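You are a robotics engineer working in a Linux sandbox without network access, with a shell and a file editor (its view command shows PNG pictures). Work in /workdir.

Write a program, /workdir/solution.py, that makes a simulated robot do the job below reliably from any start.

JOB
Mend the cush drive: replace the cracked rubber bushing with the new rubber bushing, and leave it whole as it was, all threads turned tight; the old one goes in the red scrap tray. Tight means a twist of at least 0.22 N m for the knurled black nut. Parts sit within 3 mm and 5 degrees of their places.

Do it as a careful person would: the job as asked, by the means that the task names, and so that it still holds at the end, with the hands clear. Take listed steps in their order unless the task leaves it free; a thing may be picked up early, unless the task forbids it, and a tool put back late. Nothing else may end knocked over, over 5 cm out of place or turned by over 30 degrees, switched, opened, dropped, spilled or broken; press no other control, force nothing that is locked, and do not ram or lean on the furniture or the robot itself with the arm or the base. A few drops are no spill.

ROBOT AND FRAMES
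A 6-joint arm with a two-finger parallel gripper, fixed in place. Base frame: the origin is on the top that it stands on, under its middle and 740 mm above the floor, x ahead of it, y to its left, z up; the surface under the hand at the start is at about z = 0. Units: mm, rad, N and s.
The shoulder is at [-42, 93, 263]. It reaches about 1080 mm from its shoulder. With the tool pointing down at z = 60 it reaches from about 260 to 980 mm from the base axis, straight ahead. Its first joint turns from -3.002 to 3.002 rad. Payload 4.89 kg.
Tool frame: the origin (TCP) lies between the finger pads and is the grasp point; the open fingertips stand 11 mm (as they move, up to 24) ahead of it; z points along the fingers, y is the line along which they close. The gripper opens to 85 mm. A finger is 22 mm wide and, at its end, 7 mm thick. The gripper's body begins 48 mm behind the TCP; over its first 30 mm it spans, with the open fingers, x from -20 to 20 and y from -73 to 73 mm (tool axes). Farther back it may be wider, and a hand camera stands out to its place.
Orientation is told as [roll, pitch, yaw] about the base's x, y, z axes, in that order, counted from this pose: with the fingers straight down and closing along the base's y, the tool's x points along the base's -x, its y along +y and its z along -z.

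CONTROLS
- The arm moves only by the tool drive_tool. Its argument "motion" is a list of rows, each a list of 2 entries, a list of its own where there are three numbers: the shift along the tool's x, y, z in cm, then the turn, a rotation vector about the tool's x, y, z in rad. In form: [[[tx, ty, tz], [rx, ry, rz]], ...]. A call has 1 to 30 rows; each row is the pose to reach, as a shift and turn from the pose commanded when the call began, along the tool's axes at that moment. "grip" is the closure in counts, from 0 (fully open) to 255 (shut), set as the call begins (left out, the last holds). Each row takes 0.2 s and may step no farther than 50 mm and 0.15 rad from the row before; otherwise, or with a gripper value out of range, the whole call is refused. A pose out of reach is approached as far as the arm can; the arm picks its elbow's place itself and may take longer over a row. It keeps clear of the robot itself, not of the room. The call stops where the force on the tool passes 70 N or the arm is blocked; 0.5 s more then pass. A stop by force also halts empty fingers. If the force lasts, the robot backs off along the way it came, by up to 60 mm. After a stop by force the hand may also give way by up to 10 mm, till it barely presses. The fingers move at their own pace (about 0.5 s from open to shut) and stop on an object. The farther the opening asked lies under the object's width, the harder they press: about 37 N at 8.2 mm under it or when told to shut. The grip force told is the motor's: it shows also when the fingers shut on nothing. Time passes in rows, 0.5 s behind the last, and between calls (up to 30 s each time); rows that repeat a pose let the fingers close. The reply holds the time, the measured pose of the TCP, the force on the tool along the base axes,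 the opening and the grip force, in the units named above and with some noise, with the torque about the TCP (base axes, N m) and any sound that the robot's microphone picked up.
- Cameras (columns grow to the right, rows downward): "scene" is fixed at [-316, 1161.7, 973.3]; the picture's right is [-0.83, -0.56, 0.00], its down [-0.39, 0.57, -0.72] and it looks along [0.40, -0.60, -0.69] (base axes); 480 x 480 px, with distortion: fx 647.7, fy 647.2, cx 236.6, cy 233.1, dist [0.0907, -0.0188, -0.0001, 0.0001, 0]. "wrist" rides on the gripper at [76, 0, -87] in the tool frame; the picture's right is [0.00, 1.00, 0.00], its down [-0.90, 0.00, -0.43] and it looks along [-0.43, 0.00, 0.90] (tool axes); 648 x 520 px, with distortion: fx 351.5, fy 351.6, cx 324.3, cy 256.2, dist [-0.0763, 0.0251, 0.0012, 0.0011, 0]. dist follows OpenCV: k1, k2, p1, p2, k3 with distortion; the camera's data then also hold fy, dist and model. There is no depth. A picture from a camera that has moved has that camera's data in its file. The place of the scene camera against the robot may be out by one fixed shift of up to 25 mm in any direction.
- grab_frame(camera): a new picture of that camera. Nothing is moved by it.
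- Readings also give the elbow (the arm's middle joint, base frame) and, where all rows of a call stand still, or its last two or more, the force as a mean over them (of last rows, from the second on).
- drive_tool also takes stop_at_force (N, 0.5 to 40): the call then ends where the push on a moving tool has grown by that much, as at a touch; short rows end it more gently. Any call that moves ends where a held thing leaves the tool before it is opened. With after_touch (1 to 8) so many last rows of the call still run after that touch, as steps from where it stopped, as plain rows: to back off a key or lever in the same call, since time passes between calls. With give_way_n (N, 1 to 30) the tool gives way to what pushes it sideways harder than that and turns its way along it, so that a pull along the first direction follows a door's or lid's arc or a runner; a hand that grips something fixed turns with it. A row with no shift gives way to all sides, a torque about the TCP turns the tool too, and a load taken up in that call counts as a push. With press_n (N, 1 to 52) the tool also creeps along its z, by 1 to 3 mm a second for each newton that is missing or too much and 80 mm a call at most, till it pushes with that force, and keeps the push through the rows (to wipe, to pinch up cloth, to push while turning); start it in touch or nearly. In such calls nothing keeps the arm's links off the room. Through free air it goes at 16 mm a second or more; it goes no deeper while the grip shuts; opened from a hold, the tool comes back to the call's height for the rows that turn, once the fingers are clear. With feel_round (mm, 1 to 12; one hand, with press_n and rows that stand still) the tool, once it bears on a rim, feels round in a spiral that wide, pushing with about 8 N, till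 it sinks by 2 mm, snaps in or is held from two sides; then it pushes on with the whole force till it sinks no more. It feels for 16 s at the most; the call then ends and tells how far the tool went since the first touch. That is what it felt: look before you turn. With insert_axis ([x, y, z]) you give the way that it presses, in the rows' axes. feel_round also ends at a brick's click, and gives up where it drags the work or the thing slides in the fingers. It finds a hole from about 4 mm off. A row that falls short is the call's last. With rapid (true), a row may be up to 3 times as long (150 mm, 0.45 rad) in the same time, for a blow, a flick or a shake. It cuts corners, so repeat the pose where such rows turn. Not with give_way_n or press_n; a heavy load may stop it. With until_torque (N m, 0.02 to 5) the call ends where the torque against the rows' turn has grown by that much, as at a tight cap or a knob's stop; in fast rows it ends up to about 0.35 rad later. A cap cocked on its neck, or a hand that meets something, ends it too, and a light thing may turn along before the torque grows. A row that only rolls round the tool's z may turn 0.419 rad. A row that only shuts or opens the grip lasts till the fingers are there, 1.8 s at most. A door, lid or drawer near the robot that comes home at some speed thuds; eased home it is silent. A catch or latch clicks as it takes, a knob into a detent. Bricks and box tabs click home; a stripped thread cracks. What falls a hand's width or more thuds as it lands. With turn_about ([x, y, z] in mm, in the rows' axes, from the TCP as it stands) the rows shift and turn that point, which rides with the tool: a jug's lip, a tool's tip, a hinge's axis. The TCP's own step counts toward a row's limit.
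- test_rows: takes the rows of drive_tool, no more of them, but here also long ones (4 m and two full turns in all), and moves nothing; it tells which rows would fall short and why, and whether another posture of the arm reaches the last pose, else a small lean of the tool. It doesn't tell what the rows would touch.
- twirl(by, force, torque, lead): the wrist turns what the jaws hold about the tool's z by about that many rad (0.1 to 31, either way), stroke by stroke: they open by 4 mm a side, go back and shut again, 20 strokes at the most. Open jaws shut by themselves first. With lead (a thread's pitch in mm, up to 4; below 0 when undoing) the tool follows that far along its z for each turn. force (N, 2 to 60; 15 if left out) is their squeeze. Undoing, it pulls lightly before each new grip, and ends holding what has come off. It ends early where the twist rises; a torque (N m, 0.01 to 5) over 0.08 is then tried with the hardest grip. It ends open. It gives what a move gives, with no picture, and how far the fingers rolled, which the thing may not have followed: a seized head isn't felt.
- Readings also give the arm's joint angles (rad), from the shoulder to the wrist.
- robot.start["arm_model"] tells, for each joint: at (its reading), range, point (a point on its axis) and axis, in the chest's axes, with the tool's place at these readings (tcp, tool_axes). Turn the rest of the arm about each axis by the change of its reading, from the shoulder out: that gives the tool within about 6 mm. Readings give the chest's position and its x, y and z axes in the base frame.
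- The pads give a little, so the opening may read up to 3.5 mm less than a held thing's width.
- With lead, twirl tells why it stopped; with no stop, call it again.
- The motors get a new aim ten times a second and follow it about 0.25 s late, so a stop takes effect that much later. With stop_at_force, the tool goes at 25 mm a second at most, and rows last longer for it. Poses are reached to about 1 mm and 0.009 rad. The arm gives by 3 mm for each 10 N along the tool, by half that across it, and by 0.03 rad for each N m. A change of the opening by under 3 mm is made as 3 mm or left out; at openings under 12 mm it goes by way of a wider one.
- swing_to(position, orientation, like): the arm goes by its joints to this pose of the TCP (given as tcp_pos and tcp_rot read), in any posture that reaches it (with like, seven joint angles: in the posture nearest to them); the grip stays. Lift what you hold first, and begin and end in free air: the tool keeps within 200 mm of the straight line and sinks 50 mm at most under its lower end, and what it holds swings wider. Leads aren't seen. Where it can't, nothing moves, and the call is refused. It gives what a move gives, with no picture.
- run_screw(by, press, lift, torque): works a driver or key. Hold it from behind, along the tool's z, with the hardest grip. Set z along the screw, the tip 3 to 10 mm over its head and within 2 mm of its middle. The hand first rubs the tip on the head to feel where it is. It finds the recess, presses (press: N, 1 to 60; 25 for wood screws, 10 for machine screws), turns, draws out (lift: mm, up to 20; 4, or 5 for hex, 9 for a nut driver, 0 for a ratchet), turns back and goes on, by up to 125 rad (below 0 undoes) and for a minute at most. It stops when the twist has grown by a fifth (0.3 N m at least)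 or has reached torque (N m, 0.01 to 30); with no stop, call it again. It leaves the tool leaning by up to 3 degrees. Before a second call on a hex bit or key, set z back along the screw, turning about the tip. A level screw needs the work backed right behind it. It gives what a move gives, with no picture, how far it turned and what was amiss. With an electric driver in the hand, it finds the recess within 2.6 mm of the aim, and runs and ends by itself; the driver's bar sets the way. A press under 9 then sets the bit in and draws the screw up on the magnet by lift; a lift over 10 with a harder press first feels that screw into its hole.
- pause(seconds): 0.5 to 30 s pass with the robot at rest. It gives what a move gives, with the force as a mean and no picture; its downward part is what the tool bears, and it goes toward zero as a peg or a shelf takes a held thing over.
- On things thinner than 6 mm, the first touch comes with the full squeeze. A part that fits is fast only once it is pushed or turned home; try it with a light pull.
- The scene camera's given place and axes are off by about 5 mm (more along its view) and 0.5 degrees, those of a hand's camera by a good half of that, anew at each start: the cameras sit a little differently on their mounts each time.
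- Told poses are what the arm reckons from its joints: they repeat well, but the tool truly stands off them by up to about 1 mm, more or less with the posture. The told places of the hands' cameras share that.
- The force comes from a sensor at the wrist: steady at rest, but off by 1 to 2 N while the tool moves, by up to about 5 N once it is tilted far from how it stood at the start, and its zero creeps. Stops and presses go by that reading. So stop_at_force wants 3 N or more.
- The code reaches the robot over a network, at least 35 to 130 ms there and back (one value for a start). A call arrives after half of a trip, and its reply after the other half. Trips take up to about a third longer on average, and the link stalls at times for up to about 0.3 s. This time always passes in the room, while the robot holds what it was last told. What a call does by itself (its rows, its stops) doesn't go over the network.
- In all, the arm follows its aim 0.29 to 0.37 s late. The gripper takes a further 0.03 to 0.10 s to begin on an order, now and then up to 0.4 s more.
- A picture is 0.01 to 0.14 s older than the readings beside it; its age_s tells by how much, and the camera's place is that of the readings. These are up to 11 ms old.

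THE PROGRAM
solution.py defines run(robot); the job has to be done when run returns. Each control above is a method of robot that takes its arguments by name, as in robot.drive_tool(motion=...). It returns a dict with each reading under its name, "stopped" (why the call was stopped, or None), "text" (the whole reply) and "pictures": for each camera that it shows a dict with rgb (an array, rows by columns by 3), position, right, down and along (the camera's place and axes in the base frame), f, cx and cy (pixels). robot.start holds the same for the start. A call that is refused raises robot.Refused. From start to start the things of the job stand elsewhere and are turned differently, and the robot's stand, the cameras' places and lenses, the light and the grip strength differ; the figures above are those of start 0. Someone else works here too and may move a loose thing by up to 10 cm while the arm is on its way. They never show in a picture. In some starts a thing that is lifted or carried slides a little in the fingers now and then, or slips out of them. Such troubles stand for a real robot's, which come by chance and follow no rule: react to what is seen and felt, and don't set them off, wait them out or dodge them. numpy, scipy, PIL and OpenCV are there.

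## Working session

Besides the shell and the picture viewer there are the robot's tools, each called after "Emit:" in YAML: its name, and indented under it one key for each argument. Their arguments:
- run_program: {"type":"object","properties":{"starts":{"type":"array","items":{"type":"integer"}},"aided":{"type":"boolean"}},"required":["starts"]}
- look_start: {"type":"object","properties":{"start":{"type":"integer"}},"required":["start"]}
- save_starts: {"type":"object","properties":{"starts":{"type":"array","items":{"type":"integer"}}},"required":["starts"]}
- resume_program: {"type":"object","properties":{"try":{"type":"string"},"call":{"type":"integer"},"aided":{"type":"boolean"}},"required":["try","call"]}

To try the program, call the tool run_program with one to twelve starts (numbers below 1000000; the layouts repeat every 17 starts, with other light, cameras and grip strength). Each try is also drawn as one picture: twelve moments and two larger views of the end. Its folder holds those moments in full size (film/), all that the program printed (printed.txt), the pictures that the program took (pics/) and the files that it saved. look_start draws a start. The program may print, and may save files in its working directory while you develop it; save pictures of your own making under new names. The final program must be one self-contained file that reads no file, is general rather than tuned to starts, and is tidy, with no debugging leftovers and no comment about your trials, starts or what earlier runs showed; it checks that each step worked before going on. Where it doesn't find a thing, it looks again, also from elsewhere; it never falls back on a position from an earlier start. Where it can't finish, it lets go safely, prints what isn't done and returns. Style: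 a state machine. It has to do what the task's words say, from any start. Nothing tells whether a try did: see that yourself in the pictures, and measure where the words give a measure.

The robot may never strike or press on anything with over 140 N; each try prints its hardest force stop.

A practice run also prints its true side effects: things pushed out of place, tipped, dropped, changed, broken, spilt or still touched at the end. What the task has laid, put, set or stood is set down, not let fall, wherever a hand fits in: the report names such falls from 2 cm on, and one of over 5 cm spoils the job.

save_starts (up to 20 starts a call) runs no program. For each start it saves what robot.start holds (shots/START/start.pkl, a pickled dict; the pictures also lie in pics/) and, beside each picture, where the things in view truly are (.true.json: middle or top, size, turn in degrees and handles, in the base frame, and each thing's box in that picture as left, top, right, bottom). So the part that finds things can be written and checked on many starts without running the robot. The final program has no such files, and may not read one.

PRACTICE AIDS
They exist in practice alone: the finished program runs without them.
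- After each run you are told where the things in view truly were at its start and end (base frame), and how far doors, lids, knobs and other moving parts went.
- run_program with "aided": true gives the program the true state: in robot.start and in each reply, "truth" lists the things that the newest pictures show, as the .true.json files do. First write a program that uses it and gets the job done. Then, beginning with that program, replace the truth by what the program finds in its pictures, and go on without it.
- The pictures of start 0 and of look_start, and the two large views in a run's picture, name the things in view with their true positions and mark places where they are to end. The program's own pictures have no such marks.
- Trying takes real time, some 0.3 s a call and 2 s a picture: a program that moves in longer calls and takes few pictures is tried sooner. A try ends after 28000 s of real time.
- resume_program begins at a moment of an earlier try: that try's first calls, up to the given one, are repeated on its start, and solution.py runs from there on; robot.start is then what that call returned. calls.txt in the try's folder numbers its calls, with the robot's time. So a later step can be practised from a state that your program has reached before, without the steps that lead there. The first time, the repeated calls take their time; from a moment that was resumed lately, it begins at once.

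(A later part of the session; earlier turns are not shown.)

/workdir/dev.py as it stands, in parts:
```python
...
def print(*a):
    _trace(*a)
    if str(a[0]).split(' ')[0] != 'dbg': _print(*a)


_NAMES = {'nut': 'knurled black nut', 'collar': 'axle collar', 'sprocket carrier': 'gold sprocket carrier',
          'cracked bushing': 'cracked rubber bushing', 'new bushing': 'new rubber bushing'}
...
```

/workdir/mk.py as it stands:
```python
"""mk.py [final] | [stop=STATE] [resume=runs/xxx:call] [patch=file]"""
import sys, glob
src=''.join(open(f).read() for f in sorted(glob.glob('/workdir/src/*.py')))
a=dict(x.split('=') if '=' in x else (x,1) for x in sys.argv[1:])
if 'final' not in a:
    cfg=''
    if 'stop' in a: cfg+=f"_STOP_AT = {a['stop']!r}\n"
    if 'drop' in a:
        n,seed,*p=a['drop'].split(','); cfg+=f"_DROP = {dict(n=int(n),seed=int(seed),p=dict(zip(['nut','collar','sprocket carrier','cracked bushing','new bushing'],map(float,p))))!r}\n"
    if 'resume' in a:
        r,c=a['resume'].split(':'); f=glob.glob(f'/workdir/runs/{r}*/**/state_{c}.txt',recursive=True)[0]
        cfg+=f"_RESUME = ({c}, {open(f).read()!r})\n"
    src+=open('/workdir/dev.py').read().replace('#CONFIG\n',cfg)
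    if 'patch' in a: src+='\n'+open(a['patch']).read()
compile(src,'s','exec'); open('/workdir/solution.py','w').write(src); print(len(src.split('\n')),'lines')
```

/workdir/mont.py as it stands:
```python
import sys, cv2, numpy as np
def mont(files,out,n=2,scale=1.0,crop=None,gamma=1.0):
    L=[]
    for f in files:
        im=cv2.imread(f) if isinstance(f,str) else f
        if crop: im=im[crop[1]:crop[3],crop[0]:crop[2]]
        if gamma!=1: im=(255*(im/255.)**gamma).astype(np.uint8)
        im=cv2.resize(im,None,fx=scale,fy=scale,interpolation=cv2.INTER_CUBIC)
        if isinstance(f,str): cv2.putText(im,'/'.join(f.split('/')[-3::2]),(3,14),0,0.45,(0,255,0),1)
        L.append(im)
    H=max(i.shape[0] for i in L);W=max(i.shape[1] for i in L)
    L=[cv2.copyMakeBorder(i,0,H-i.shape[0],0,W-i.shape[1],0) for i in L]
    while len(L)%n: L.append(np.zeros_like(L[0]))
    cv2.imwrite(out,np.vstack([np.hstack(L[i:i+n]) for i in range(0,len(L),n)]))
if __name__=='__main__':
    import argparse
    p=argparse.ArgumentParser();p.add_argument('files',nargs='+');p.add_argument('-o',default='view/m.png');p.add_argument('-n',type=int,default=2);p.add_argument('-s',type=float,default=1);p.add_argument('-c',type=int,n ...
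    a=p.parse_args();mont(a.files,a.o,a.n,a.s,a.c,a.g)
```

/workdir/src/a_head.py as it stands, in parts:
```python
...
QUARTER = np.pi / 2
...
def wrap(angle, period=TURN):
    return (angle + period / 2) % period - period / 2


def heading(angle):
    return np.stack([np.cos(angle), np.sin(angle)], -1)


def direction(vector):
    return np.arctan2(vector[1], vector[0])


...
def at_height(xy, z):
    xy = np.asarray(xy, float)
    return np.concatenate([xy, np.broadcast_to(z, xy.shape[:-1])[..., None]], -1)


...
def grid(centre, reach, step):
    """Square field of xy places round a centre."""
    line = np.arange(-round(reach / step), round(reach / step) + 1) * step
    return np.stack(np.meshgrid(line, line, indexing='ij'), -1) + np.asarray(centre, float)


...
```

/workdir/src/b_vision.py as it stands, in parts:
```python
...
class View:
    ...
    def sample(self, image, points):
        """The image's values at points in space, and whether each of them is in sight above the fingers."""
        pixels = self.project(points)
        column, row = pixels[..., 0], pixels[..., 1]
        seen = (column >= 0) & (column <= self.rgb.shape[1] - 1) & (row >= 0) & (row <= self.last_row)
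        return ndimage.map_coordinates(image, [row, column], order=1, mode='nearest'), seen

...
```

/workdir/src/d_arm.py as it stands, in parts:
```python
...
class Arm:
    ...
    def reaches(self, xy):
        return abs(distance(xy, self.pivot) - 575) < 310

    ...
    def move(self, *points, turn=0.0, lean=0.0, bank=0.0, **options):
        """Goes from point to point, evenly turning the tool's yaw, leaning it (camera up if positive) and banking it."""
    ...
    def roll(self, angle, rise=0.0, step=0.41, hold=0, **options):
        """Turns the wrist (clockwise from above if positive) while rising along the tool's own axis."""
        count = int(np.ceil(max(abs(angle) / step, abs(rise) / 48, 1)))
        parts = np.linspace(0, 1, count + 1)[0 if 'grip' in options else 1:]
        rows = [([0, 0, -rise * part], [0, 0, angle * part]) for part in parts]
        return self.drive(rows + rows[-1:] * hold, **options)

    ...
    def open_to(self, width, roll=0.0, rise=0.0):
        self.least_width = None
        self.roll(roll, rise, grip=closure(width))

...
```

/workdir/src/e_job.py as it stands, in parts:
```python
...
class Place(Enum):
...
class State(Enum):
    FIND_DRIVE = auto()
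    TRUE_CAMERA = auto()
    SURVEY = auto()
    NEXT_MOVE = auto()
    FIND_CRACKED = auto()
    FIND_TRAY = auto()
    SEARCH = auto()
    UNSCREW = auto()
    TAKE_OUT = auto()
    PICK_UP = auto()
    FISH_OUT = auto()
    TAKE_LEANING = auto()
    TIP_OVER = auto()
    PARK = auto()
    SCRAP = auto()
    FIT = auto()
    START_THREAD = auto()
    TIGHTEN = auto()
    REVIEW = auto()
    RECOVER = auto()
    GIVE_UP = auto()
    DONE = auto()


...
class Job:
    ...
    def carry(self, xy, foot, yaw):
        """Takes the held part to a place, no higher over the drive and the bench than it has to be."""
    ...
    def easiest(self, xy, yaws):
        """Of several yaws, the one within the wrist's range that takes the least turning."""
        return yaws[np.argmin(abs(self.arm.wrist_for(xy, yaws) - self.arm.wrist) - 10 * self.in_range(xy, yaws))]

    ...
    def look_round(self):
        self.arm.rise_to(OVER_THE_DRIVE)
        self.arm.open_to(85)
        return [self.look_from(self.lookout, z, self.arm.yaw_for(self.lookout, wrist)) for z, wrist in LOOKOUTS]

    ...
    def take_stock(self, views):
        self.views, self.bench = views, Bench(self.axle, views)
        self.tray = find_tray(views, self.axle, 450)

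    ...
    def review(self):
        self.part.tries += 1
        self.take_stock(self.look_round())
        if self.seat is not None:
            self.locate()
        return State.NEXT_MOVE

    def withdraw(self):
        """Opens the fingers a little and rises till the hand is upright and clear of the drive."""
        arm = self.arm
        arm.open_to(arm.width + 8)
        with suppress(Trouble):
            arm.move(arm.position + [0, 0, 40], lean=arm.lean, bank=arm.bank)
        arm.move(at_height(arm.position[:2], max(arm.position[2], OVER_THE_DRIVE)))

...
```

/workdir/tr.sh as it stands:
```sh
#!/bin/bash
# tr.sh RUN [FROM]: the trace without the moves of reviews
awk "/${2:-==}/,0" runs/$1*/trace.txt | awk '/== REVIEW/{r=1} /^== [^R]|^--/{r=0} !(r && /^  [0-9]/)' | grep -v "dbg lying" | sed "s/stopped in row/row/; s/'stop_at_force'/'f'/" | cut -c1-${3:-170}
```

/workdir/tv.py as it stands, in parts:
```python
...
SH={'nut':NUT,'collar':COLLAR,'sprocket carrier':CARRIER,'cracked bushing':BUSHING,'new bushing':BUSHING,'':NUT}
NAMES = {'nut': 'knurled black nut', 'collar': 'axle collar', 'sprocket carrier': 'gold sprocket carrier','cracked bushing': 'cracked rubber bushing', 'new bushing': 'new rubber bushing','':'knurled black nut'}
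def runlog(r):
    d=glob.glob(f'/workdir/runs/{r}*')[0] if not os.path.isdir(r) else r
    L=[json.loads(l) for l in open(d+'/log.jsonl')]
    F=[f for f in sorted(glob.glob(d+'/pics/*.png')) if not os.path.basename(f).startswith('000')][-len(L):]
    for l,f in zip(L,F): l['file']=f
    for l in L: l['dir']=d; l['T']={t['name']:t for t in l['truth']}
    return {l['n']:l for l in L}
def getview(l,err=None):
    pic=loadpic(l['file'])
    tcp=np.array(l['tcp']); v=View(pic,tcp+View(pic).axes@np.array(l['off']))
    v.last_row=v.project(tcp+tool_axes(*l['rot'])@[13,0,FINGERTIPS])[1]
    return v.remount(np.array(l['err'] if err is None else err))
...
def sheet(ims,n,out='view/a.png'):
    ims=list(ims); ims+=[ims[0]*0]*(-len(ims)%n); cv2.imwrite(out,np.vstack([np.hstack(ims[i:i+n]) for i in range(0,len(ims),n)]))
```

View /workdir/view/a.png

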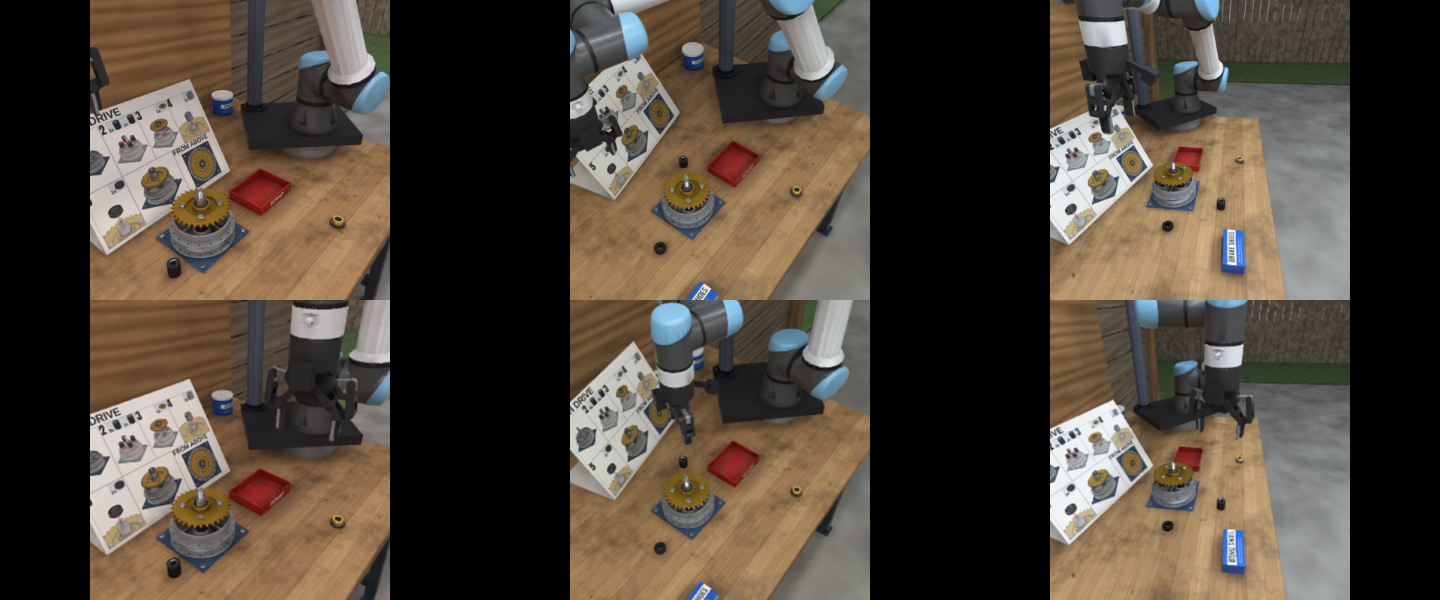

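```bash
cd /workdir && cat > /tmp/a5.py <<'E'
import sys; sys.path.insert(0,'/workdir'); sys.path.insert(0,'/tmp')
from tv import *
ims=[]
for d in sorted(glob.glob('runs/035_*')+glob.glob('runs/036_*')):
    L=runlog(d); ls=list(L.values()); R=[l for l in ls if l['state']=='TRUE_CAMERA'][:6]; l=[x for x in ls if x['state'] not in('TRUE_CAMERA','FIND_DRIVE')][0]
    ax=np.array(l['axle']); V=[getview(x,l['err']) for x in R]
    T={k:v for x in R for k,v in x['T'].items()}; yaw=np.radians(T['gold sprocket carrier']['yaw']); A=np.array([heading(yaw),heading(yaw+QUARTER)])
    g=grid((0,0),420,3.5); P=at_height(ax+g@A,0); acc=0;cnt=0
    for v in V[3:]:
        c=[v.sample(v.rgb[...,k].astype(np.float32),P) for k in (2,1,0)]; s=c[0][1]
        acc=acc+np.stack([x[0] for x in c],-1)*s[...,None]; cnt=cnt+s
    im=(acc/np.maximum(cnt,1)[...,None]).astype(np.uint8).transpose(1,0,2)[::-1].copy()
    p=A@(np.array([60,0])-ax); p=p/np.linalg.norm(p)*110; cv2.circle(im,(int(120+p[0]),int(120-p[1])),5,(255,0,255),-1)
    cv2.putText(im,d[-2:],(2,14),0,.5,(0,255,255),1); ims.append(im)
sheet(ims,6)
E
python3 /tmp/a5.py
```

```text
(no output)
```

View /workdir/view/a.png

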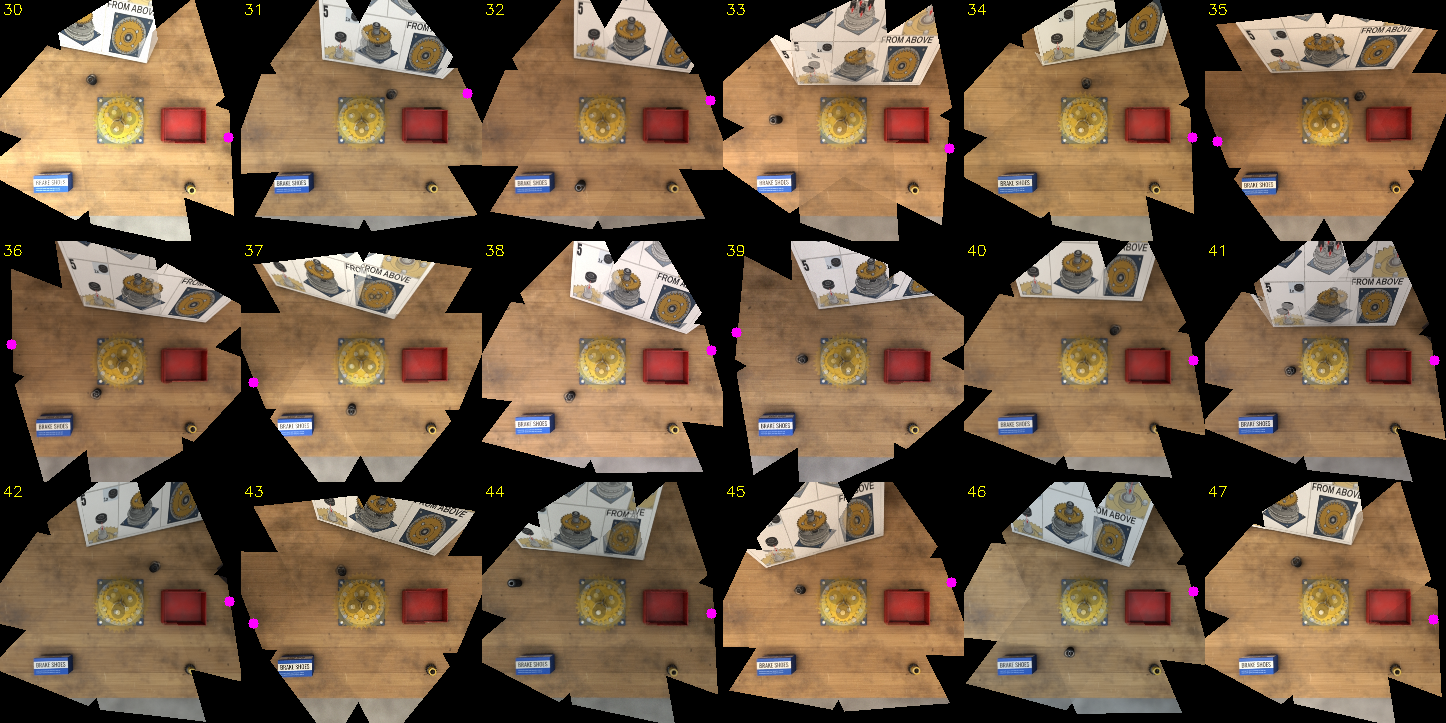

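```bash
cd /workdir && cat > /tmp/p4.py <<'E'
# practice experiment: where do small parts end when they fall over the drive?
_N = [0]
_WAY = np.array([(4, 140), (36, 140), (46, 103), (90, 103)], float)
def _exp_fit(job):
    arm, part, rng = job.arm, job.part, job.arm.robot.rng
    x = direction(job.tray.mean(0) - job.axle); x += wrap(job.drive_yaw - x, QUARTER)
    k = int(rng.integers(0, 3)); side = x + QUARTER * k
    r = rng.choice([rng.uniform(9, 35), rng.uniform(58, 84)]); foot = 140 if r < 40 else 103
    xy = job.axle + r * heading(side)
    job.carry(job.axle, 146, side if k == 1 else job.easiest(job.axle, side + np.array([0, np.pi])))
    arm.move(at_height(xy, 146 + job.hang)); arm.move(at_height(xy, foot + job.hang))
    arm.open_to(arm.width + 8, rise=0); arm.roll(0, hold=4); part.place = Place.LOST; part.xy = xy
    job.withdraw(); job.robot.pause(seconds=4)
    _N[0] += 1; part.tries = 0; job.snags = []
    seen = None
    st = job.review()
    for l in open('log.jsonl').readlines()[-12:]:
        for t in _json.loads(l)['truth']:
            if t['name'] == _NAMES[part.name] and _json.loads(l)['n'] > job.robot.n - 22: seen = t
    if seen is None:
        seen = next((t for t in job.robot.r.grab_frame(camera='scene').get('truth', []) if t['name'] == _NAMES[part.name]), None); job.robot.n += 1
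    A = np.array([heading(x), heading(x + QUARTER)])
    out = None if seen is None else ((A @ (np.array(seen['centre'][:2]) - job.axle)).round().tolist(), seen['centre'][2], seen['tilt'])
    print('dbg EXP', part.name, 'side', 90 * k, 'r', round(r), out)
    if _N[0] >= 11: return State.DONE
    if seen is not None and (seen['centre'][2] < -20 or not arm.reaches(np.array(seen['centre'][:2]))): return _exp_lost(job)
    if part.place is Place.HOME: part.place = Place.PERCHED
    return st
def _exp_lost(job):
    print('dbg EXP gone', job.part.name)
    if job.part is job.nut: return State.DONE
    job.collar.place = Place.LOST; job.moves[:] = [(job.nut, Place.HOME)]; job.withdraw(); job.take_stock(job.look_round()); job.views_before = job.views
    return State.NEXT_MOVE
_init = Job.__init__
def _exp_init(job, robot):
    _init(job, robot); job.moves = [(job.nut, Place.BENCH), (job.collar, Place.BENCH), (job.collar, Place.HOME)]
Job.__init__, Job.fit, Job.give_up, Job.MOST_TRIES = _exp_init, _exp_fit, _exp_lost, 11
E
python3 mk.py patch=/tmp/p4.py && ./tr.sh 036_start44 "== TIP_OVER nut" 190 | grep -v "dbg\|PIC" | head -40
```

```text
1674 lines
== TIP_OVER nut (after call 962)
  963 t1604.5 2r {'grip': 107} p[763.9,3.9,99.1] r[0.0,-0.002,1.496] q-1.7 F[0.8,-0.09,0.21] T-0.01 w50.4  
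  964 t1605.9 3r  p[763.7,4.1,150.7] r[0.0,-0.002,1.496] q-1.7 F[0.7,-0.3,-0.2] T-0.02 w50.4  
  965 t1607.1 2r  p[763.7,4.1,150.4] r[0.0,-0.002,1.566] q-1.8 F[0.7,0.0,-0.8] T-0.02 w50.4  
  966 t1608.9 5r  p[763.4,-3.3,116.7] r[0.0,-0.422,1.567] q-1.9 F[0.6,-1.0,1.4] T0.02 w50.4  
  967 t1613.3 2r {'f': 6} p[763.1,-2.6,26.4] r[0.0,-0.422,1.569] q-1.9 F[0.7,-1.4,1.5] T0.03 w50.4  
  968 t1615.4 2r {'grip': 255} p[763.0,-2.6,26.4] r[-0.002,-0.422,1.569] q-1.9 F[0.28,-1.51,1.32] T0.02 w34.1  
  969 t1617.4 1r {'f': 15} p[763.4,-2.3,56.4] r[0.0,-0.422,1.569] q-1.9 F[0.9,-1.2,-0.5] T0.02 w34.1  
  970 t1619.2 5r  p[764.0,-2.3,92.1] r[-0.004,-0.002,1.568] q-1.8 F[0.6,-0.4,-1.1] T-0.01 w34.1  
  971 t1620.4 2r  p[764.0,-2.4,91.6] r[-0.004,-0.002,1.773] q-2.0 F[0.7,-0.2,-1.3] T-0.03 w34.1  
  972 t1622.8 8r  p[751.5,-83.2,99.3] r[0.003,-0.002,1.656] q-2.0 F[0.3,0.2,-0.7] T-0.02 w34.1  
  973 t1625.6 10r  p[749.5,-63.3,107.7] r[0.002,1.121,1.658] q-1.7 F[1.3,3.0,-5.2] T-0.21 w34.1  
  974 t1629.7 17r {'f': 5} p[755.8,-58.6,69.1] r[-0.035,1.119,1.625] q-1.7 F[0.7,3.7,-5.5] T-0.16 w34.1 row 2: the arm was blocked (forearm on something outside); the commanded pose is now t
TIP_OVER (nut): row 2: the arm was blocked (forearm on something outside); the commanded pose is now the measured one
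== RECOVER nut (after call 974)
  975 t1632.1 1r {'f': 40} p[755.6,-58.2,108.6] r[-0.035,1.119,1.625] q-1.7 F[1.0,3.1,-5.6] T-0.18 w34.1  ['hardest press of base,trunk or arm so far: 69 N']
  976 t1634.9 10r  p[755.5,-57.9,129.2] r[0.0,0.0,1.627] q-1.9 F[0.5,-0.1,-0.8] T-0.02 w34.1  ['hardest press of base,trunk or arm so far: 69 N']
-- nut HAND INVERTED [763.6   4.1] foot 0.0 yaw 0 goal BENCH tries 6 (after call 976)
== PARK nut (after call 976)
  977 t1636.1 2r  p[755.5,-57.9,128.6] r[0.0,0.0,1.923] q-2.2 F[0.6,-0.6,-0.7] T-0.02 w34.1  ['hardest press of base,trunk or arm so far: 69 N']
  978 t1638.1 6r  p[751.6,-83.1,85.2] r[0.003,0.0,1.888] q-2.2 F[1.2,0.1,-0.5] T0.0 w34.1  ['hardest press of base,trunk or arm so far: 69 N']
  979 t1642.1 14r {'f': 4} p[751.7,-82.9,33.1] r[0.003,-0.002,1.888] q-2.2 F[0.9,0.0,0.0] T-0.01 w34.1 TOUCH ['hardest press of base,trunk or arm so far: 69 N']
  980 t1643.5 2r {'grip': 117} p[751.8,-82.8,33.1] r[0.003,-0.002,1.888] q-2.2 F[0.87,0.14,0.17] T-0.01 w45.5  ['hardest press of base,trunk or arm so far: 69 N']
  981 t1644.7 2r  p[751.5,-82.8,78.6] r[0.002,0.0,1.888] q-2.2 F[0.6,-0.1,-0.5] T-0.02 w46.0  ['hardest press of base,trunk or arm so far: 69 N']
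== REVIEW nut (after call 981)
-- nut BENCH INVERTED [753.2 -85.4] foot 0.0 yaw 0 goal BENCH tries 7 (after call 999)
-- nut BENCH INVERTED [753.2 -85.4] foot 0.0 yaw 0 goal HOME tries 7 (after call 999)
  1000 t1670.2 2r {'grip': 113} p[752.9,-85.0,99.3] r[0.0,-0.005,0.717] q-1.0 F[0.71,-0.22,0.49] T0.0 w47.3  ['hardest press of base,trunk or arm so far: 69 N']
== TIP_OVER nut (after call 1001)
  1002 t1671.7 2r {'grip': 107} p[752.9,-85.0,99.3] r[0.0,-0.005,0.717] q-1.0 F[0.76,-0.26,0.52] T0.01 w50.4  ['hardest press of base,trunk or arm so far: 69 N']
  1003 t1673.0 3r  p[752.4,-85.5,183.9] r[0.0,-0.005,0.717] q-1.0 F[0.5,0.0,-0.4] T-0.02 w50.4  ['hardest press of base,trunk or arm so far: 69 N']
  1004 t1674.8 5r  p[752.7,-84.8,184.3] r[0.0,-0.002,2.096] q-2.4 F[0.5,0.1,-0.4] T-0.01 w50.4  ['hardest press of base,trunk or arm so far: 69 N']
  1005 t1676.4 4r  p[752.9,-85.0,150.5] r[0.0,-0.002,2.096] q-2.4 F[0.6,-0.1,0.4] T-0.01 w50.4  ['hardest press of base,trunk or arm so far: 69 N']
  1006 t1678.2 5r  p[756.1,-91.1,116.9] r[0.002,-0.417,2.098] q-2.5 F[0.8,-0.5,0.9] T0.0 w50.4  ['hardest press of base,trunk or arm so far: 69 N']
  1007 t1682.6 2r {'f': 6} p[756.1,-90.8,26.9] r[0.002,-0.417,2.098] q-2.5 F[0.3,-0.8,0.9] T-0.02 w50.4  ['hardest press of base,trunk or arm so far: 69 N']
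  1008 t1684.7 2r {'grip': 255} p[756.1,-91.0,27.2] r[0.002,-0.417,2.098] q-2.5 F[0.49,-0.62,1.41] T-0.01 w33.5  ['hardest press of base,trunk or arm so far: 69 N']
  1009 t1686.7 1r {'f': 15} p[755.9,-90.9,56.4] r[0.002,-0.416,2.098] q-2.5 F[0.6,-0.8,-0.7] T-0.03 w33.5  ['hardest press of base,trunk or arm so far: 69 N']
  1010 t1688.5 5r  p[756.0,-90.8,91.9] r[0.0,0.0,2.098] q-2.4 F[0.6,-0.1,-1.2] T-0.02 w33.5  ['hardest press of base,trunk or arm so far: 69 N']
  1011 t1691.9 13r  p[755.7,-90.8,91.6] r[0.002,0.002,-2.695] q2.4 F[0.3,0.1,-0.7] T-0.01 w33.5  ['hardest press of base,trunk or arm so far: 69 N']
  1012 t1697.9 26r  p[568.4,100.9,100.1] r[-0.005,0.005,-2.438] q2.4 F[0.7,-0.2,-1.1] T-0.01 w33.5  ['hardest press of base,trunk or arm so far: 69 N']
```

Emit:
run_program:
  starts: [30,31,33,35,37,39,40,44,45,46]
  aided: true

```text
start 30: the program ran to its end; ended at 1426 s after 891 calls; force stops 0; side effects: none; picture: runs/037_start30/film.png
truly, at the start (base frame, mm): new rubber bushing middle [291.0, 696.0, 16.0], turned -148.0 degrees; black rubber bushing middle [185.0, 630.0, 61.0], turned -90.0 degrees; black rubber bushing middle [125.0, 630.0, 61.0], turned -90.0 degrees; gold sprocket carrier middle [155.0, 600.0, 78.0], turned -90.0 degrees; axle collar middle [155.0, 600.0, 108.0], turned -90.0 degrees; knurled black nut middle [155.0, 600.0, 124.0], turned -90.0 degrees; red scrap tray inside top [140.0, 390.0, 4.0], turned -90.0 degrees
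truly, at the end (base frame, mm): 
SEARCH (collar): it is nowhere to be seen within reach
SEARCH (collar): it is nowhere to be seen within reach
TIP_OVER (nut): stopped in row 2: the arm was blocked (forearm on something outside); the commanded pose is now the measured one
TIP_OVER (nut): stopped in row 1: the arm was blocked (forearm on something outside); the commanded pose is now the measured one
TIP_OVER (nut): stopped in row 2: the arm was blocked (forearm on something outside); the commanded pose is now the measured one
TIP_OVER (nut): stopped in row 1: the arm was blocked (forearm on something outside); the commanded pose is now the measured one
TIP_OVER (nut): stopped in row 2: the arm was blocked (forearm on something outside); the commanded pose is now the measured one

start 31: the program ran to its end; ended at 876 s after 580 calls; force stops 2, the hardest at 70 N; side effects: none; picture: runs/037_start31/film.png
truly, at the start (base frame, mm): new rubber bushing middle [348.0, 360.0, 16.0], turned 40.0 degrees; gold sprocket carrier middle [357.0, 491.0, 78.0], turned -135.0 degrees; axle collar middle [357.0, 491.0, 108.0], turned -135.0 degrees; knurled black nut middle [357.0, 491.0, 124.0], turned -135.0 degrees; cracked rubber bushing middle [315.0, 491.0, 61.0], turned -135.0 degrees; red scrap tray inside top [198.0, 354.0, 4.0], turned -135.0 degrees; leaflet middle [488.0, 238.0, 133.0], turned -144.0 degrees; red scrap tray middle [198.0, 354.0, 15.0], turned -135.0 degrees
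truly, at the end (base frame, mm): new rubber bushing middle [348.0, 360.0, 16.0], turned 40.0 degrees; gold sprocket carrier middle [357.0, 492.0, 78.0], turned -135.0 degrees; knurled black nut middle [1175.0, 596.0, 17.0], turned -154.0 degrees; cracked rubber bushing middle [314.0, 492.0, 61.0], turned -135.0 degrees; red scrap tray inside top [198.0, 354.0, 4.0], turned -135.0 degrees; leaflet middle [496.0, 226.0, 133.0], turned -144.0 degrees; red scrap tray middle [198.0, 354.0, 15.0], turned -135.0 degrees; small yellow marked gear middle [25.0, 484.0, 9.0], turned -140.0 degrees
FISH_OUT (collar): it sticks
FISH_OUT (collar): the fingers missed it
FISH_OUT (collar): the fingers missed it
FISH_OUT (collar): the fingers missed it
FISH_OUT (collar): stopped in row 9: the force on the tool passed its limit at 70 N (the readings are from after the stop); the commanded pose is now the measured one
FISH_OUT (collar): stopped in row 9: the force on the tool passed its limit at 70 N (the readings are from after the stop); the commanded pose is now the measured one

start 33: the program ran to its end; ended at 2177 s after 1441 calls; force stops 2, the hardest at 84 N; side effects: cd collar on the floor; cush leaflet is still touched; picture: runs/037_start33/film.png
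truly, at the start (base frame, mm): new rubber bushing middle [207.0, 775.0, 16.0], turned -93.0 degrees; black rubber bushing middle [175.0, 580.0, 61.0], turned -90.0 degrees; gold sprocket carrier middle [205.0, 550.0, 78.0], turned -90.0 degrees; axle collar middle [205.0, 550.0, 108.0], turned -90.0 degrees; knurled black nut middle [205.0, 550.0, 124.0], turned -90.0 degrees; red scrap tray inside top [190.0, 340.0, 4.0], turned -90.0 degrees; blue brake shoes box middle [-5.0, 770.0, 16.0], turned -88.0 degrees; leaflet middle [423.0, 497.0, 133.0], turned -90.0 degrees
truly, at the end (base frame, mm): new rubber bushing middle [207.0, 776.0, 16.0], turned -90.0 degrees; black rubber bushing middle [174.0, 580.0, 61.0], turned -89.0 degrees; gold sprocket carrier middle [205.0, 550.0, 78.0], turned -90.0 degrees; knurled black nut middle [324.0, 515.0, 10.0], turned -151.0 degrees; red scrap tray inside top [190.0, 334.0, 4.0], turned -92.0 degrees; leaflet middle [439.0, 618.0, 20.0], turned -91.0 degrees; red scrap tray middle [190.0, 334.0, 15.0], turned -92.0 degrees; rubber grease tub middle [640.0, 0.0, 40.0], turned -76.0 degrees
TIP_OVER (nut): stopped in row 3: the arm was blocked (forearm on something outside); the commanded pose is now the measured one
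TIP_OVER (nut): stopped in row 3: the arm was blocked (forearm on something outside); the commanded pose is now the measured one
TIP_OVER (nut): stopped in row 2: the arm was blocked (forearm on something outside); the commanded pose is now the measured one
FISH_OUT (nut): the fingers missed it
REVIEW (nut): stopped in row 16: the force on the tool passed its limit at 82 N (the readings are from after the stop); the commanded pose is now the measured one
REVIEW (nut): stopped in row 15: the force on the tool passed its limit at 84 N (the readings are from after the stop); the commanded pose is now the measured one
PICK_UP (nut): it has been moved
FISH_OUT (nut): the fingers missed it
FISH_OUT (nut): the fingers missed it
FISH_OUT (nut): the fingers missed it
FISH_OUT (nut): the fingers missed it
FISH_OUT (nut): the fingers missed it
FISH_OUT (nut): the fingers missed it

start 35: the program ran to its end; ended at 774 s after 541 calls; force stops 0; side effects: cd collar on the floor; cd scrap was pushed out of place; picture: runs/037_start35/film.png
truly, at the start (base frame, mm): new rubber bushing middle [671.0, -338.0, 16.0], turned 127.0 degrees; gold sprocket carrier middle [534.0, -315.0, 78.0], turned -45.0 degrees; axle collar middle [534.0, -315.0, 108.0], turned -45.0 degrees; knurled black nut middle [534.0, -315.0, 124.0], turned -45.0 degrees; cracked rubber bushing middle [534.0, -357.0, 61.0], turned -45.0 degrees; red scrap tray inside top [672.0, -474.0, 4.0], turned -45.0 degrees; blue brake shoes box middle [230.0, -308.0, 16.0], turned -43.0 degrees
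truly, at the end (base frame, mm): new rubber bushing middle [671.0, -338.0, 16.0], turned 127.0 degrees; gold sprocket carrier middle [534.0, -314.0, 78.0], turned -45.0 degrees; knurled black nut middle [561.0, -424.0, 7.0], turned 11.0 degrees; cracked rubber bushing middle [534.0, -356.0, 61.0], turned -44.0 degrees; red scrap tray inside top [669.0, -435.0, 4.0], turned 6.0 degrees; leaflet middle [737.0, -140.0, 133.0], turned -43.0 degrees; red scrap tray middle [669.0, -435.0, 15.0], turned 6.0 degrees; blue brake shoes box middle [230.0, -308.0, 16.0], turned -43.0 degrees
PARK (collar): the part slipped out of the fingers
FISH_OUT (collar): the part slipped out of the fingers
FISH_OUT (collar): the part slipped out of the fingers
FIT (collar): the part slipped out of the fingers
FISH_OUT (nut): the fingers missed it
FISH_OUT (nut): the fingers missed it
FISH_OUT (nut): the fingers missed it
FISH_OUT (nut): the fingers missed it
FISH_OUT (nut): the fingers missed it
FISH_OUT (nut): the fingers missed it

start 37: the program ran to its end; ended at 1862 s after 1199 calls; force stops 0; side effects: none; picture: runs/037_start37/film.png
truly, at the start (base frame, mm): new rubber bushing middle [398.0, -404.0, 16.0], turned 25.0 degrees; black rubber bushing middle [576.0, -315.0, 61.0], turned -45.0 degrees; black rubber bushing middle [492.0, -315.0, 61.0], turned -45.0 degrees; gold sprocket carrier middle [534.0, -315.0, 78.0], turned -45.0 degrees; axle collar middle [534.0, -315.0, 108.0], turned -45.0 degrees; knurled black nut middle [534.0, -315.0, 124.0], turned -45.0 degrees; cracked rubber bushing middle [534.0, -357.0, 61.0], turned -45.0 degrees; red scrap tray inside top [672.0, -474.0, 4.0], turned -45.0 degrees; blue brake shoes box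 middle [230.0, -308.0, 16.0], turned -43.0 degrees; leaflet middle [699.0, -62.0, 133.0], turned -61.0 degrees
truly, at the end (base frame, mm): new rubber bushing middle [398.0, -404.0, 16.0], turned 25.0 degrees; black rubber bushing middle [492.0, -315.0, 61.0], turned -45.0 degrees; gold sprocket carrier middle [534.0, -315.0, 78.0], turned -45.0 degrees; axle collar middle [378.0, -235.0, 13.0], turned -75.0 degrees; knurled black nut middle [193.0, 256.0, 17.0], turned -59.0 degrees; cracked rubber bushing middle [534.0, -357.0, 61.0], turned -45.0 degrees; red scrap tray inside top [675.0, -478.0, 4.0], turned -45.0 degrees; leaflet middle [699.0, -62.0, 133.0], turned -61.0 degrees; red scrap tray middle [675.0, -478.0, 15.0], turned -45.0 degrees; blue brake shoes box middle [230.0, -308.0, 16.0], turned -43.0 degrees
PICK_UP (collar): it has been moved
SEARCH (nut): it is nowhere to be seen within reach
SEARCH (nut): it is nowhere to be seen within reach

start 39: the program ran to its end; ended at 969 s after 610 calls; force stops 1, the hardest at 70 N; side effects: cd scrap was pushed out of place; picture: runs/037_start39/film.png
truly, at the start (base frame, mm): new rubber bushing middle [463.0, -138.0, 16.0], turned -42.0 degrees; black rubber bushing middle [570.0, -174.0, 61.0], turned 0.0 degrees; gold sprocket carrier middle [600.0, -145.0, 78.0], turned 0.0 degrees; axle collar middle [600.0, -145.0, 108.0], turned 0.0 degrees; knurled black nut middle [600.0, -145.0, 124.0], turned 0.0 degrees; red scrap tray inside top [810.0, -160.0, 4.0], turned 0.0 degrees; blue brake shoes box middle [380.0, -355.0, 16.0], turned 2.0 degrees
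truly, at the end (base frame, mm): new rubber bushing middle [433.0, -119.0, 14.0], turned -136.0 degrees; black rubber bushing middle [571.0, -175.0, 61.0], turned 1.0 degrees; gold sprocket carrier middle [600.0, -145.0, 78.0], turned 0.0 degrees; axle collar middle [507.0, -122.0, 9.0], turned 11.0 degrees; cracked rubber bushing middle [631.0, -175.0, 61.0], turned 1.0 degrees; red scrap tray inside top [431.0, -185.0, 24.0], turned -94.0 degrees; small yellow marked gear middle [840.0, -380.0, 9.0], turned -1.0 degrees; red scrap tray middle [433.0, -187.0, 35.0], turned -94.0 degrees
PICK_UP (collar): the fingers met something on their way down
FISH_OUT (collar): the fingers missed it
FISH_OUT (collar): the fingers missed it
FISH_OUT (collar): the fingers missed it
FISH_OUT (collar): the fingers missed it
FISH_OUT (collar): stopped in row 8: the force on the tool passed its limit at 70 N (the readings are from after the stop); the commanded pose is now the measured one
FISH_OUT (collar): the fingers missed it
FISH_OUT (collar): the fingers missed it
FISH_OUT (collar): the fingers missed it
PICK_UP (nut): it is not where it was
SEARCH (nut): it is nowhere to be seen within reach
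SEARCH (nut): it is nowhere to be seen within reach

start 40: the program ran to its end; ended at 1675 s after 1086 calls; force stops 1, the hardest at 71 N; side effects: none; picture: runs/037_start40/film.png
truly, at the start (base frame, mm): new rubber bushing middle [311.0, -394.0, 16.0], turned -98.0 degrees; black rubber bushing middle [414.0, -392.0, 61.0], turned 135.0 degrees; black rubber bushing middle [498.0, -392.0, 61.0], turned 135.0 degrees; gold sprocket carrier middle [456.0, -392.0, 78.0], turned 135.0 degrees; axle collar middle [456.0, -392.0, 108.0], turned 135.0 degrees; knurled black nut middle [456.0, -392.0, 124.0], turned 135.0 degrees; red scrap tray inside top [318.0, -233.0, 4.0], turned 135.0 degrees; leaflet middle [240.0, -617.0, 133.0], turned 133.0 degrees; red scrap tray middle [318.0, -233.0, 15.0], turned 135.0 degrees
truly, at the end (base frame, mm): new rubber bushing middle [311.0, -394.0, 16.0], turned -98.0 degrees; black rubber bushing middle [498.0, -392.0, 61.0], turned 134.0 degrees; gold sprocket carrier middle [456.0, -393.0, 78.0], turned 135.0 degrees; axle collar middle [492.0, -216.0, 9.0], turned -136.0 degrees; knurled black nut middle [644.0, -569.0, 7.0], turned -110.0 degrees; red scrap tray inside top [318.0, -233.0, 4.0], turned 135.0 degrees; blue brake shoes box middle [760.0, -400.0, 16.0], turned 137.0 degrees
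PICK_UP (collar): it has been moved
REVIEW (collar): stopped in row 14: the force on the tool passed its limit at 71 N (the readings are from after the stop); the commanded pose is now the measured one
FISH_OUT (collar): the fingers missed it
FISH_OUT (collar): the fingers missed it
FISH_OUT (collar): the fingers missed it
FISH_OUT (collar): the fingers missed it

start 44: the program ran to its end; ended at 1454 s after 875 calls; force stops 0; side effects: none; picture: runs/037_start44/film.png
truly, at the start (base frame, mm): new rubber bushing middle [893.0, -121.0, 16.0], turned -179.0 degrees; black rubber bushing middle [630.0, -85.0, 61.0], turned 180.0 degrees; black rubber bushing middle [630.0, -25.0, 61.0], turned 180.0 degrees; gold sprocket carrier middle [600.0, -55.0, 78.0], turned 180.0 degrees; axle collar middle [600.0, -55.0, 108.0], turned 180.0 degrees; knurled black nut middle [600.0, -55.0, 124.0], turned 180.0 degrees; red scrap tray inside top [390.0, -40.0, 4.0], turned 180.0 degrees; leaflet middle [660.0, -318.0, 133.0], turned 174.0 degrees; red scrap tray middle [390.0, -40.0, 15.0], turned 180.0 degrees
truly, at the end (base frame, mm): new rubber bushing middle [893.0, -121.0, 16.0], turned -179.0 degrees; black rubber bushing middle [631.0, -85.0, 61.0], turned 180.0 degrees; black rubber bushing middle [631.0, -25.0, 61.0], turned 180.0 degrees; gold sprocket carrier middle [600.0, -55.0, 78.0], turned 180.0 degrees; axle collar middle [500.0, -69.0, 13.0], turned 110.0 degrees; knurled black nut middle [752.0, -55.0, 7.0], turned -94.0 degrees; red scrap tray inside top [390.0, -40.0, 4.0], turned 180.0 degrees; leaflet middle [659.0, -320.0, 133.0], turned 174.0 degrees; red scrap tray middle [390.0, -40.0, 15.0], turned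 180.0 degrees; blue brake shoes box middle [820.0, 155.0, 16.0], turned -178.0 degrees

start 45: the program ran to its end; ended at 1427 s after 936 calls; force stops 5, the hardest at 70 N; side effects: cush leaflet is still touched; picture: runs/037_start45/film.png
truly, at the start (base frame, mm): new rubber bushing middle [745.0, 52.0, 16.0], turned -122.0 degrees; black rubber bushing middle [630.0, 125.0, 61.0], turned -180.0 degrees; gold sprocket carrier middle [600.0, 95.0, 78.0], turned -180.0 degrees; axle collar middle [600.0, 95.0, 108.0], turned -180.0 degrees; knurled black nut middle [600.0, 95.0, 124.0], turned -180.0 degrees; cracked rubber bushing middle [570.0, 125.0, 61.0], turned -180.0 degrees; red scrap tray inside top [390.0, 110.0, 4.0], turned -180.0 degrees; small yellow marked gear middle [360.0, 325.0, 9.0], turned 175.0 degrees; red scrap tray middle [390.0, 110.0, 15.0], turned -180.0 degrees; blue brake shoes box middle [820.0, 305.0, 16.0], turned -178.0 degrees
truly, at the end (base frame, mm): new rubber bushing middle [745.0, 51.0, 16.0], turned -123.0 degrees; black rubber bushing middle [630.0, 124.0, 61.0], turned 180.0 degrees; gold sprocket carrier middle [600.0, 95.0, 78.0], turned 179.0 degrees; knurled black nut middle [690.0, 87.0, 9.0], turned -82.0 degrees; red scrap tray inside top [385.0, 110.0, 4.0], turned 180.0 degrees; leaflet middle [785.0, -324.0, 133.0], turned -180.0 degrees
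PARK (collar): the part slipped out of the fingers
SEARCH (collar): it is nowhere to be seen within reach
SEARCH (collar): it is nowhere to be seen within reach
FIT (nut): the part slipped out of the fingers
FIT (nut): the part slipped out of the fingers
FISH_OUT (nut): the fingers missed it
FISH_OUT (nut): stopped in row 2: the held thing left the tool; the commanded pose is now the measured one
FISH_OUT (nut): the fingers missed it
FISH_OUT (nut): the fingers missed it
REVIEW (nut): stopped in row 14: the force on the tool passed its limit at 70 N (the readings are from after the stop); the commanded pose is now the measured one
REVIEW (nut): stopped in row 14: the force on the tool passed its limit at 70 N (the readings are from after the stop); the commanded pose is now the measured one
REVIEW (nut): stopped in row 14: the force on the tool passed its limit at 70 N (the readings are from after the stop); the commanded pose is now the measured one
REVIEW (nut): stopped in row 14: the force on the tool passed its limit at 70 N (the readings are from after the stop); the commanded pose is now the measured one
REVIEW (nut): stopped in row 14: the force on the tool passed its limit at 70 N (the readings are from after the stop); the commanded pose is now the measured one

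start 46: the program ran to its end; ended at 1166 s after 709 calls; force stops 5, the hardest at 70 N; side effects: cush leaflet is still touched; picture: runs/037_start46/film.png
truly, at the start (base frame, mm): new rubber bushing middle [645.0, -273.0, 16.0], turned 76.0 degrees; black rubber bushing middle [492.0, -399.0, 61.0], turned 135.0 degrees; black rubber bushing middle [534.0, -357.0, 61.0], turned 135.0 degrees; gold sprocket carrier middle [492.0, -357.0, 78.0], turned 135.0 degrees; axle collar middle [492.0, -357.0, 108.0], turned 135.0 degrees; knurled black nut middle [492.0, -357.0, 124.0], turned 135.0 degrees; cracked rubber bushing middle [492.0, -315.0, 61.0], turned 135.0 degrees; red scrap tray inside top [354.0, -198.0, 4.0], turned 135.0 degrees; small yellow marked gear middle [484.0, -25.0, 9.0], turned 130.0 degrees; red scrap tray middle [354.0, -198.0, 15.0], turned 135.0 degrees
truly, at the end (base frame, mm): new rubber bushing middle [645.0, -273.0, 16.0], turned 76.0 degrees; black rubber bushing middle [491.0, -399.0, 61.0], turned 135.0 degrees; black rubber bushing middle [533.0, -358.0, 61.0], turned 136.0 degrees; gold sprocket carrier middle [491.0, -357.0, 78.0], turned 135.0 degrees; axle collar middle [775.0, -533.0, 13.0], turned 140.0 degrees; knurled black nut middle [610.0, -461.0, 7.0], turned -121.0 degrees; red scrap tray inside top [353.0, -197.0, 4.0], turned 135.0 degrees; leaflet middle [174.0, -631.0, 133.0], turned 135.0 degrees; rubber grease tub middle [-205.0, -276.0, 40.0], turned 149.0 degrees; red scrap tray middle [353.0, -197.0, 15.0], turned 135.0 degrees
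TIP_OVER (nut): stopped in row 3: the arm was blocked (forearm on something outside); the commanded pose is now the measured one
REVIEW (nut): stopped in row 15: the force on the tool passed its limit at 70 N (the readings are from after the stop); the commanded pose is now the measured one
FISH_OUT (nut): the fingers missed it
FISH_OUT (nut): the fingers missed it
REVIEW (nut): stopped in row 17: the force on the tool passed its limit at 70 N (the readings are from after the stop); the commanded pose is now the measured one
REVIEW (nut): stopped in row 17: the force on the tool passed its limit at 70 N (the readings are from after the stop); the commanded pose is now the measured one
REVIEW (nut): stopped in row 17: the force on the tool passed its limit at 70 N (the readings are from after the stop); the commanded pose is now the measured one
REVIEW (nut): stopped in row 17: the force on the tool passed its limit at 70 N (the readings are from after the stop); the commanded pose is now the measured one
```

```bash
cd /workdir && grep -h "dbg EXP" runs/037_*/trace.txt | grep -v gone | sed 's/dbg EXP //' | sort -k3,3n -k5,5n | awk '{printf "%s | ", $0; if (NR%2==0) print ""}'; echo; for s in 33 40 45 46; do grep -B3 "REVIEW (.*force on the tool" runs/037_start$s/trace.txt | head -4 | cut -c1-220; done
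```

```text
collar side 0 r 10 ([3535.0, 625.0], -731.0, 0) | collar side 0 r 11 ([43.0, -2.0], 101.0, 0) | 
collar side 0 r 15 ([50.0, 0.0], 101.0, 0) | collar side 0 r 15 ([56.0, 3.0], 101.0, 180) | 
nut side 0 r 16 ([113.0, 13.0], 7.0, 0) | nut side 0 r 17 ([30.0, 1.0], 103.0, 22) | 
nut side 0 r 22 ([24.0, 2.0], 104.0, 41) | collar side 0 r 25 ([107.0, -79.0], 13.0, 90) | 
collar side 0 r 25 ([48.0, 28.0], 105.0, 88) | collar side 0 r 28 ([110.0, -0.0], 9.0, 0) | 
nut side 0 r 29 ([98.0, -23.0], 7.0, 0) | collar side 0 r 32 ([479.0, 502.0], 13.0, 90) | 
nut side 0 r 60 ([60.0, -1.0], 99.0, 1) | collar side 0 r 61 ([100.0, 14.0], 13.0, 90) | 
nut side 0 r 65 ([131.0, -8.0], 17.0, 90) | collar side 0 r 68 ([128.0, 1.0], 9.0, 180) | 
collar side 0 r 71 ([124.0, -0.0], 9.0, 0) | nut side 0 r 71 ([100.0, 3.0], 7.0, 0) | 
nut side 0 r 74 ([100.0, 0.0], 7.0, 180) | collar side 0 r 81 None | 
collar side 0 r 82 ([95.0, -2.0], 9.0, 0) | nut side 0 r 83 ([124.0, -21.0], 7.0, 180) | 
collar side 90 r 17 ([-23.0, 91.0], 11.0, 10) | collar side 90 r 20 ([-7.0, 56.0], 105.0, 88) | 
collar side 90 r 20 ([9.0, 34.0], 104.0, 163) | collar side 90 r 22 ([2.0, 27.0], 102.0, 62) | 
nut side 90 r 25 ([48.0, 117.0], 7.0, 180) | collar side 90 r 32 ([88.0, 103.0], 9.0, 0) | 
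collar side 90 r 33 ([3.0, 44.0], 101.0, 180) | collar side 90 r 34 ([-3.0, 53.0], 101.0, 0) | 
nut side 90 r 60 ([-24.0, 206.0], 7.0, 0) | collar side 90 r 62 ([-17.0, 104.0], 9.0, 180) | 
collar side 90 r 62 ([-4.0, 120.0], 9.0, 180) | collar side 90 r 64 ([-52.0, 104.0], 13.0, 90) | 
nut side 90 r 66 ([-17.0, 96.0], 9.0, 173) | nut side 90 r 67 ([2.0, 92.0], 17.0, 90) | 
collar side 90 r 71 ([-1.0, 87.0], 14.0, 29) | collar side 90 r 79 ([5.0, 132.0], 9.0, 180) | 
nut side 90 r 83 ([-6.0, 168.0], 7.0, 0) | nut side 90 r 84 ([63.0, 154.0], 10.0, 0) | 
collar side 180 r 9 None | nut side 180 r 9 ([-53.0, -3.0], 99.0, 180) | 
collar side 180 r 12 ([-41.0, -4.0], 101.0, 180) | collar side 180 r 12 ([-47.0, 4.0], 101.0, 0) | 
collar side 180 r 14 ([2765.0, -335.0], -727.0, 90) | nut side 180 r 14 ([-27.0, 3.0], 103.0, 29) | 
collar side 180 r 16 ([-53.0, 7.0], 101.0, 180) | nut side 180 r 20 ([-258.0, -7.0], 7.0, 180) | 
collar side 180 r 21 ([-28.0, 1.0], 102.0, 47) | collar side 180 r 26 ([-94.0, 68.0], 13.0, 90) | 
nut side 180 r 28 ([-130.0, 21.0], 7.0, 180) | nut side 180 r 29 ([-129.0, -7.0], 7.0, 180) | 
collar side 180 r 30 ([-57.0, 1.0], 105.0, 90) | nut side 180 r 30 ([-653.0, 504.0], 17.0, 90) | 
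collar side 180 r 33 ([-116.0, -17.0], 9.0, 0) | nut side 180 r 33 ([-34.0, 1.0], 102.0, 19) | 
collar side 180 r 59 ([-60.0, 1.0], 101.0, 179) | collar side 180 r 62 ([-107.0, 4.0], 9.0, 0) | 
nut side 180 r 63 ([-644.0, 162.0], 17.0, 90) | collar side 180 r 65 ([-117.0, 40.0], 9.0, 0) | 
collar side 180 r 66 ([-115.0, -6.0], 13.0, 90) | collar side 180 r 70 None | 
collar side 180 r 75 ([-99.0, 14.0], 9.0, 0) | collar side 180 r 76 ([-111.0, -2.0], 9.0, 0) | 
collar side 180 r 79 ([-144.0, 163.0], 13.0, 90) | collar side 180 r 79 ([-325.0, -77.0], 13.0, 90) | 
nut side 180 r 80 ([-91.0, 9.0], 9.0, 13) | collar side 180 r 81 ([-101.0, 69.0], 13.0, 90) | 
collar side 180 r 83 None | 
dbg stray 0.78 [513.9 244.   12. ]
  1136 t1744.8 5r  p[202.3,553.1,340.2] r[0.0,-0.002,1.18] q-0.1 F[-0.3,0.2,-2.2] T0.0 w85.1  ['hardest press of base,trunk or arm so far: 82 N']
  1137 t1748.8 17r  p[515.0,247.9,179.7] r[0.03,-0.031,0.454] q-0.2 F[0.6,-1.1,4.3] T0.0 w85.1 stopped in row 16: the force on the tool passed its limit at 82 N (the readings are from after the stop); the commanded pose 
REVIEW (nut): stopped in row 16: the force on the tool passed its limit at 82 N (the readings are from after the stop); the commanded pose is now the measured one
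dbg stray 0.79 [ 201.  -688.8   12. ]
  899 t1411.8 7r  p[454.9,-391.9,339.5] r[-0.002,-0.002,-1.775] q0.8 F[0.3,0.2,-0.1] T0.02 w85.1  
  900 t1415.2 14r  p[204.5,-684.4,141.3] r[-0.044,-0.007,-2.311] q0.8 F[3.7,3.5,2.5] T-0.06 w86.0 stopped in row 14: the force on the tool passed its limit at 71 N (the readings are from after the stop); the commanded po
REVIEW (collar): stopped in row 14: the force on the tool passed its limit at 71 N (the readings are from after the stop); the commanded pose is now the measured one
dbg stray 0.74 [ 698.3 -255.6   12. ]
  829 t1272.6 5r  p[599.3,96.5,341.2] r[-0.002,0.0,0.202] q-0.3 F[-0.3,-0.2,0.5] T0.01 w85.3  
  830 t1276.0 14r  p[700.7,-252.8,140.7] r[-0.011,-0.003,-0.274] q-0.3 F[-2.0,1.9,3.3] T-0.05 w86.1 stopped in row 14: the force on the tool passed its limit at 70 N (the readings are from after the stop); the commanded 
REVIEW (nut): stopped in row 14: the force on the tool passed its limit at 70 N (the readings are from after the stop); the commanded pose is now the measured one
dbg stray 0.84 [ 209.  -659.8   12. ]
  571 t946.1 8r  p[492.4,-354.1,340.0] r[-0.002,-0.004,-1.85] q0.9 F[0.5,0.1,0.1] T0.01 w85.1  ['hardest press of base,trunk or arm so far: 79 N']
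  572 t949.6 15r  p[212.1,-659.7,180.7] r[0.021,-0.007,-2.388] q0.8 F[2.7,3.1,4.3] T0.04 w85.8 stopped in row 15: the force on the tool passed its limit at 70 N (the readings are from after the stop); the commanded pose 
REVIEW (nut): stopped in row 15: the force on the tool passed its limit at 70 N (the readings are from after the stop); the commanded pose is now the measured one
```

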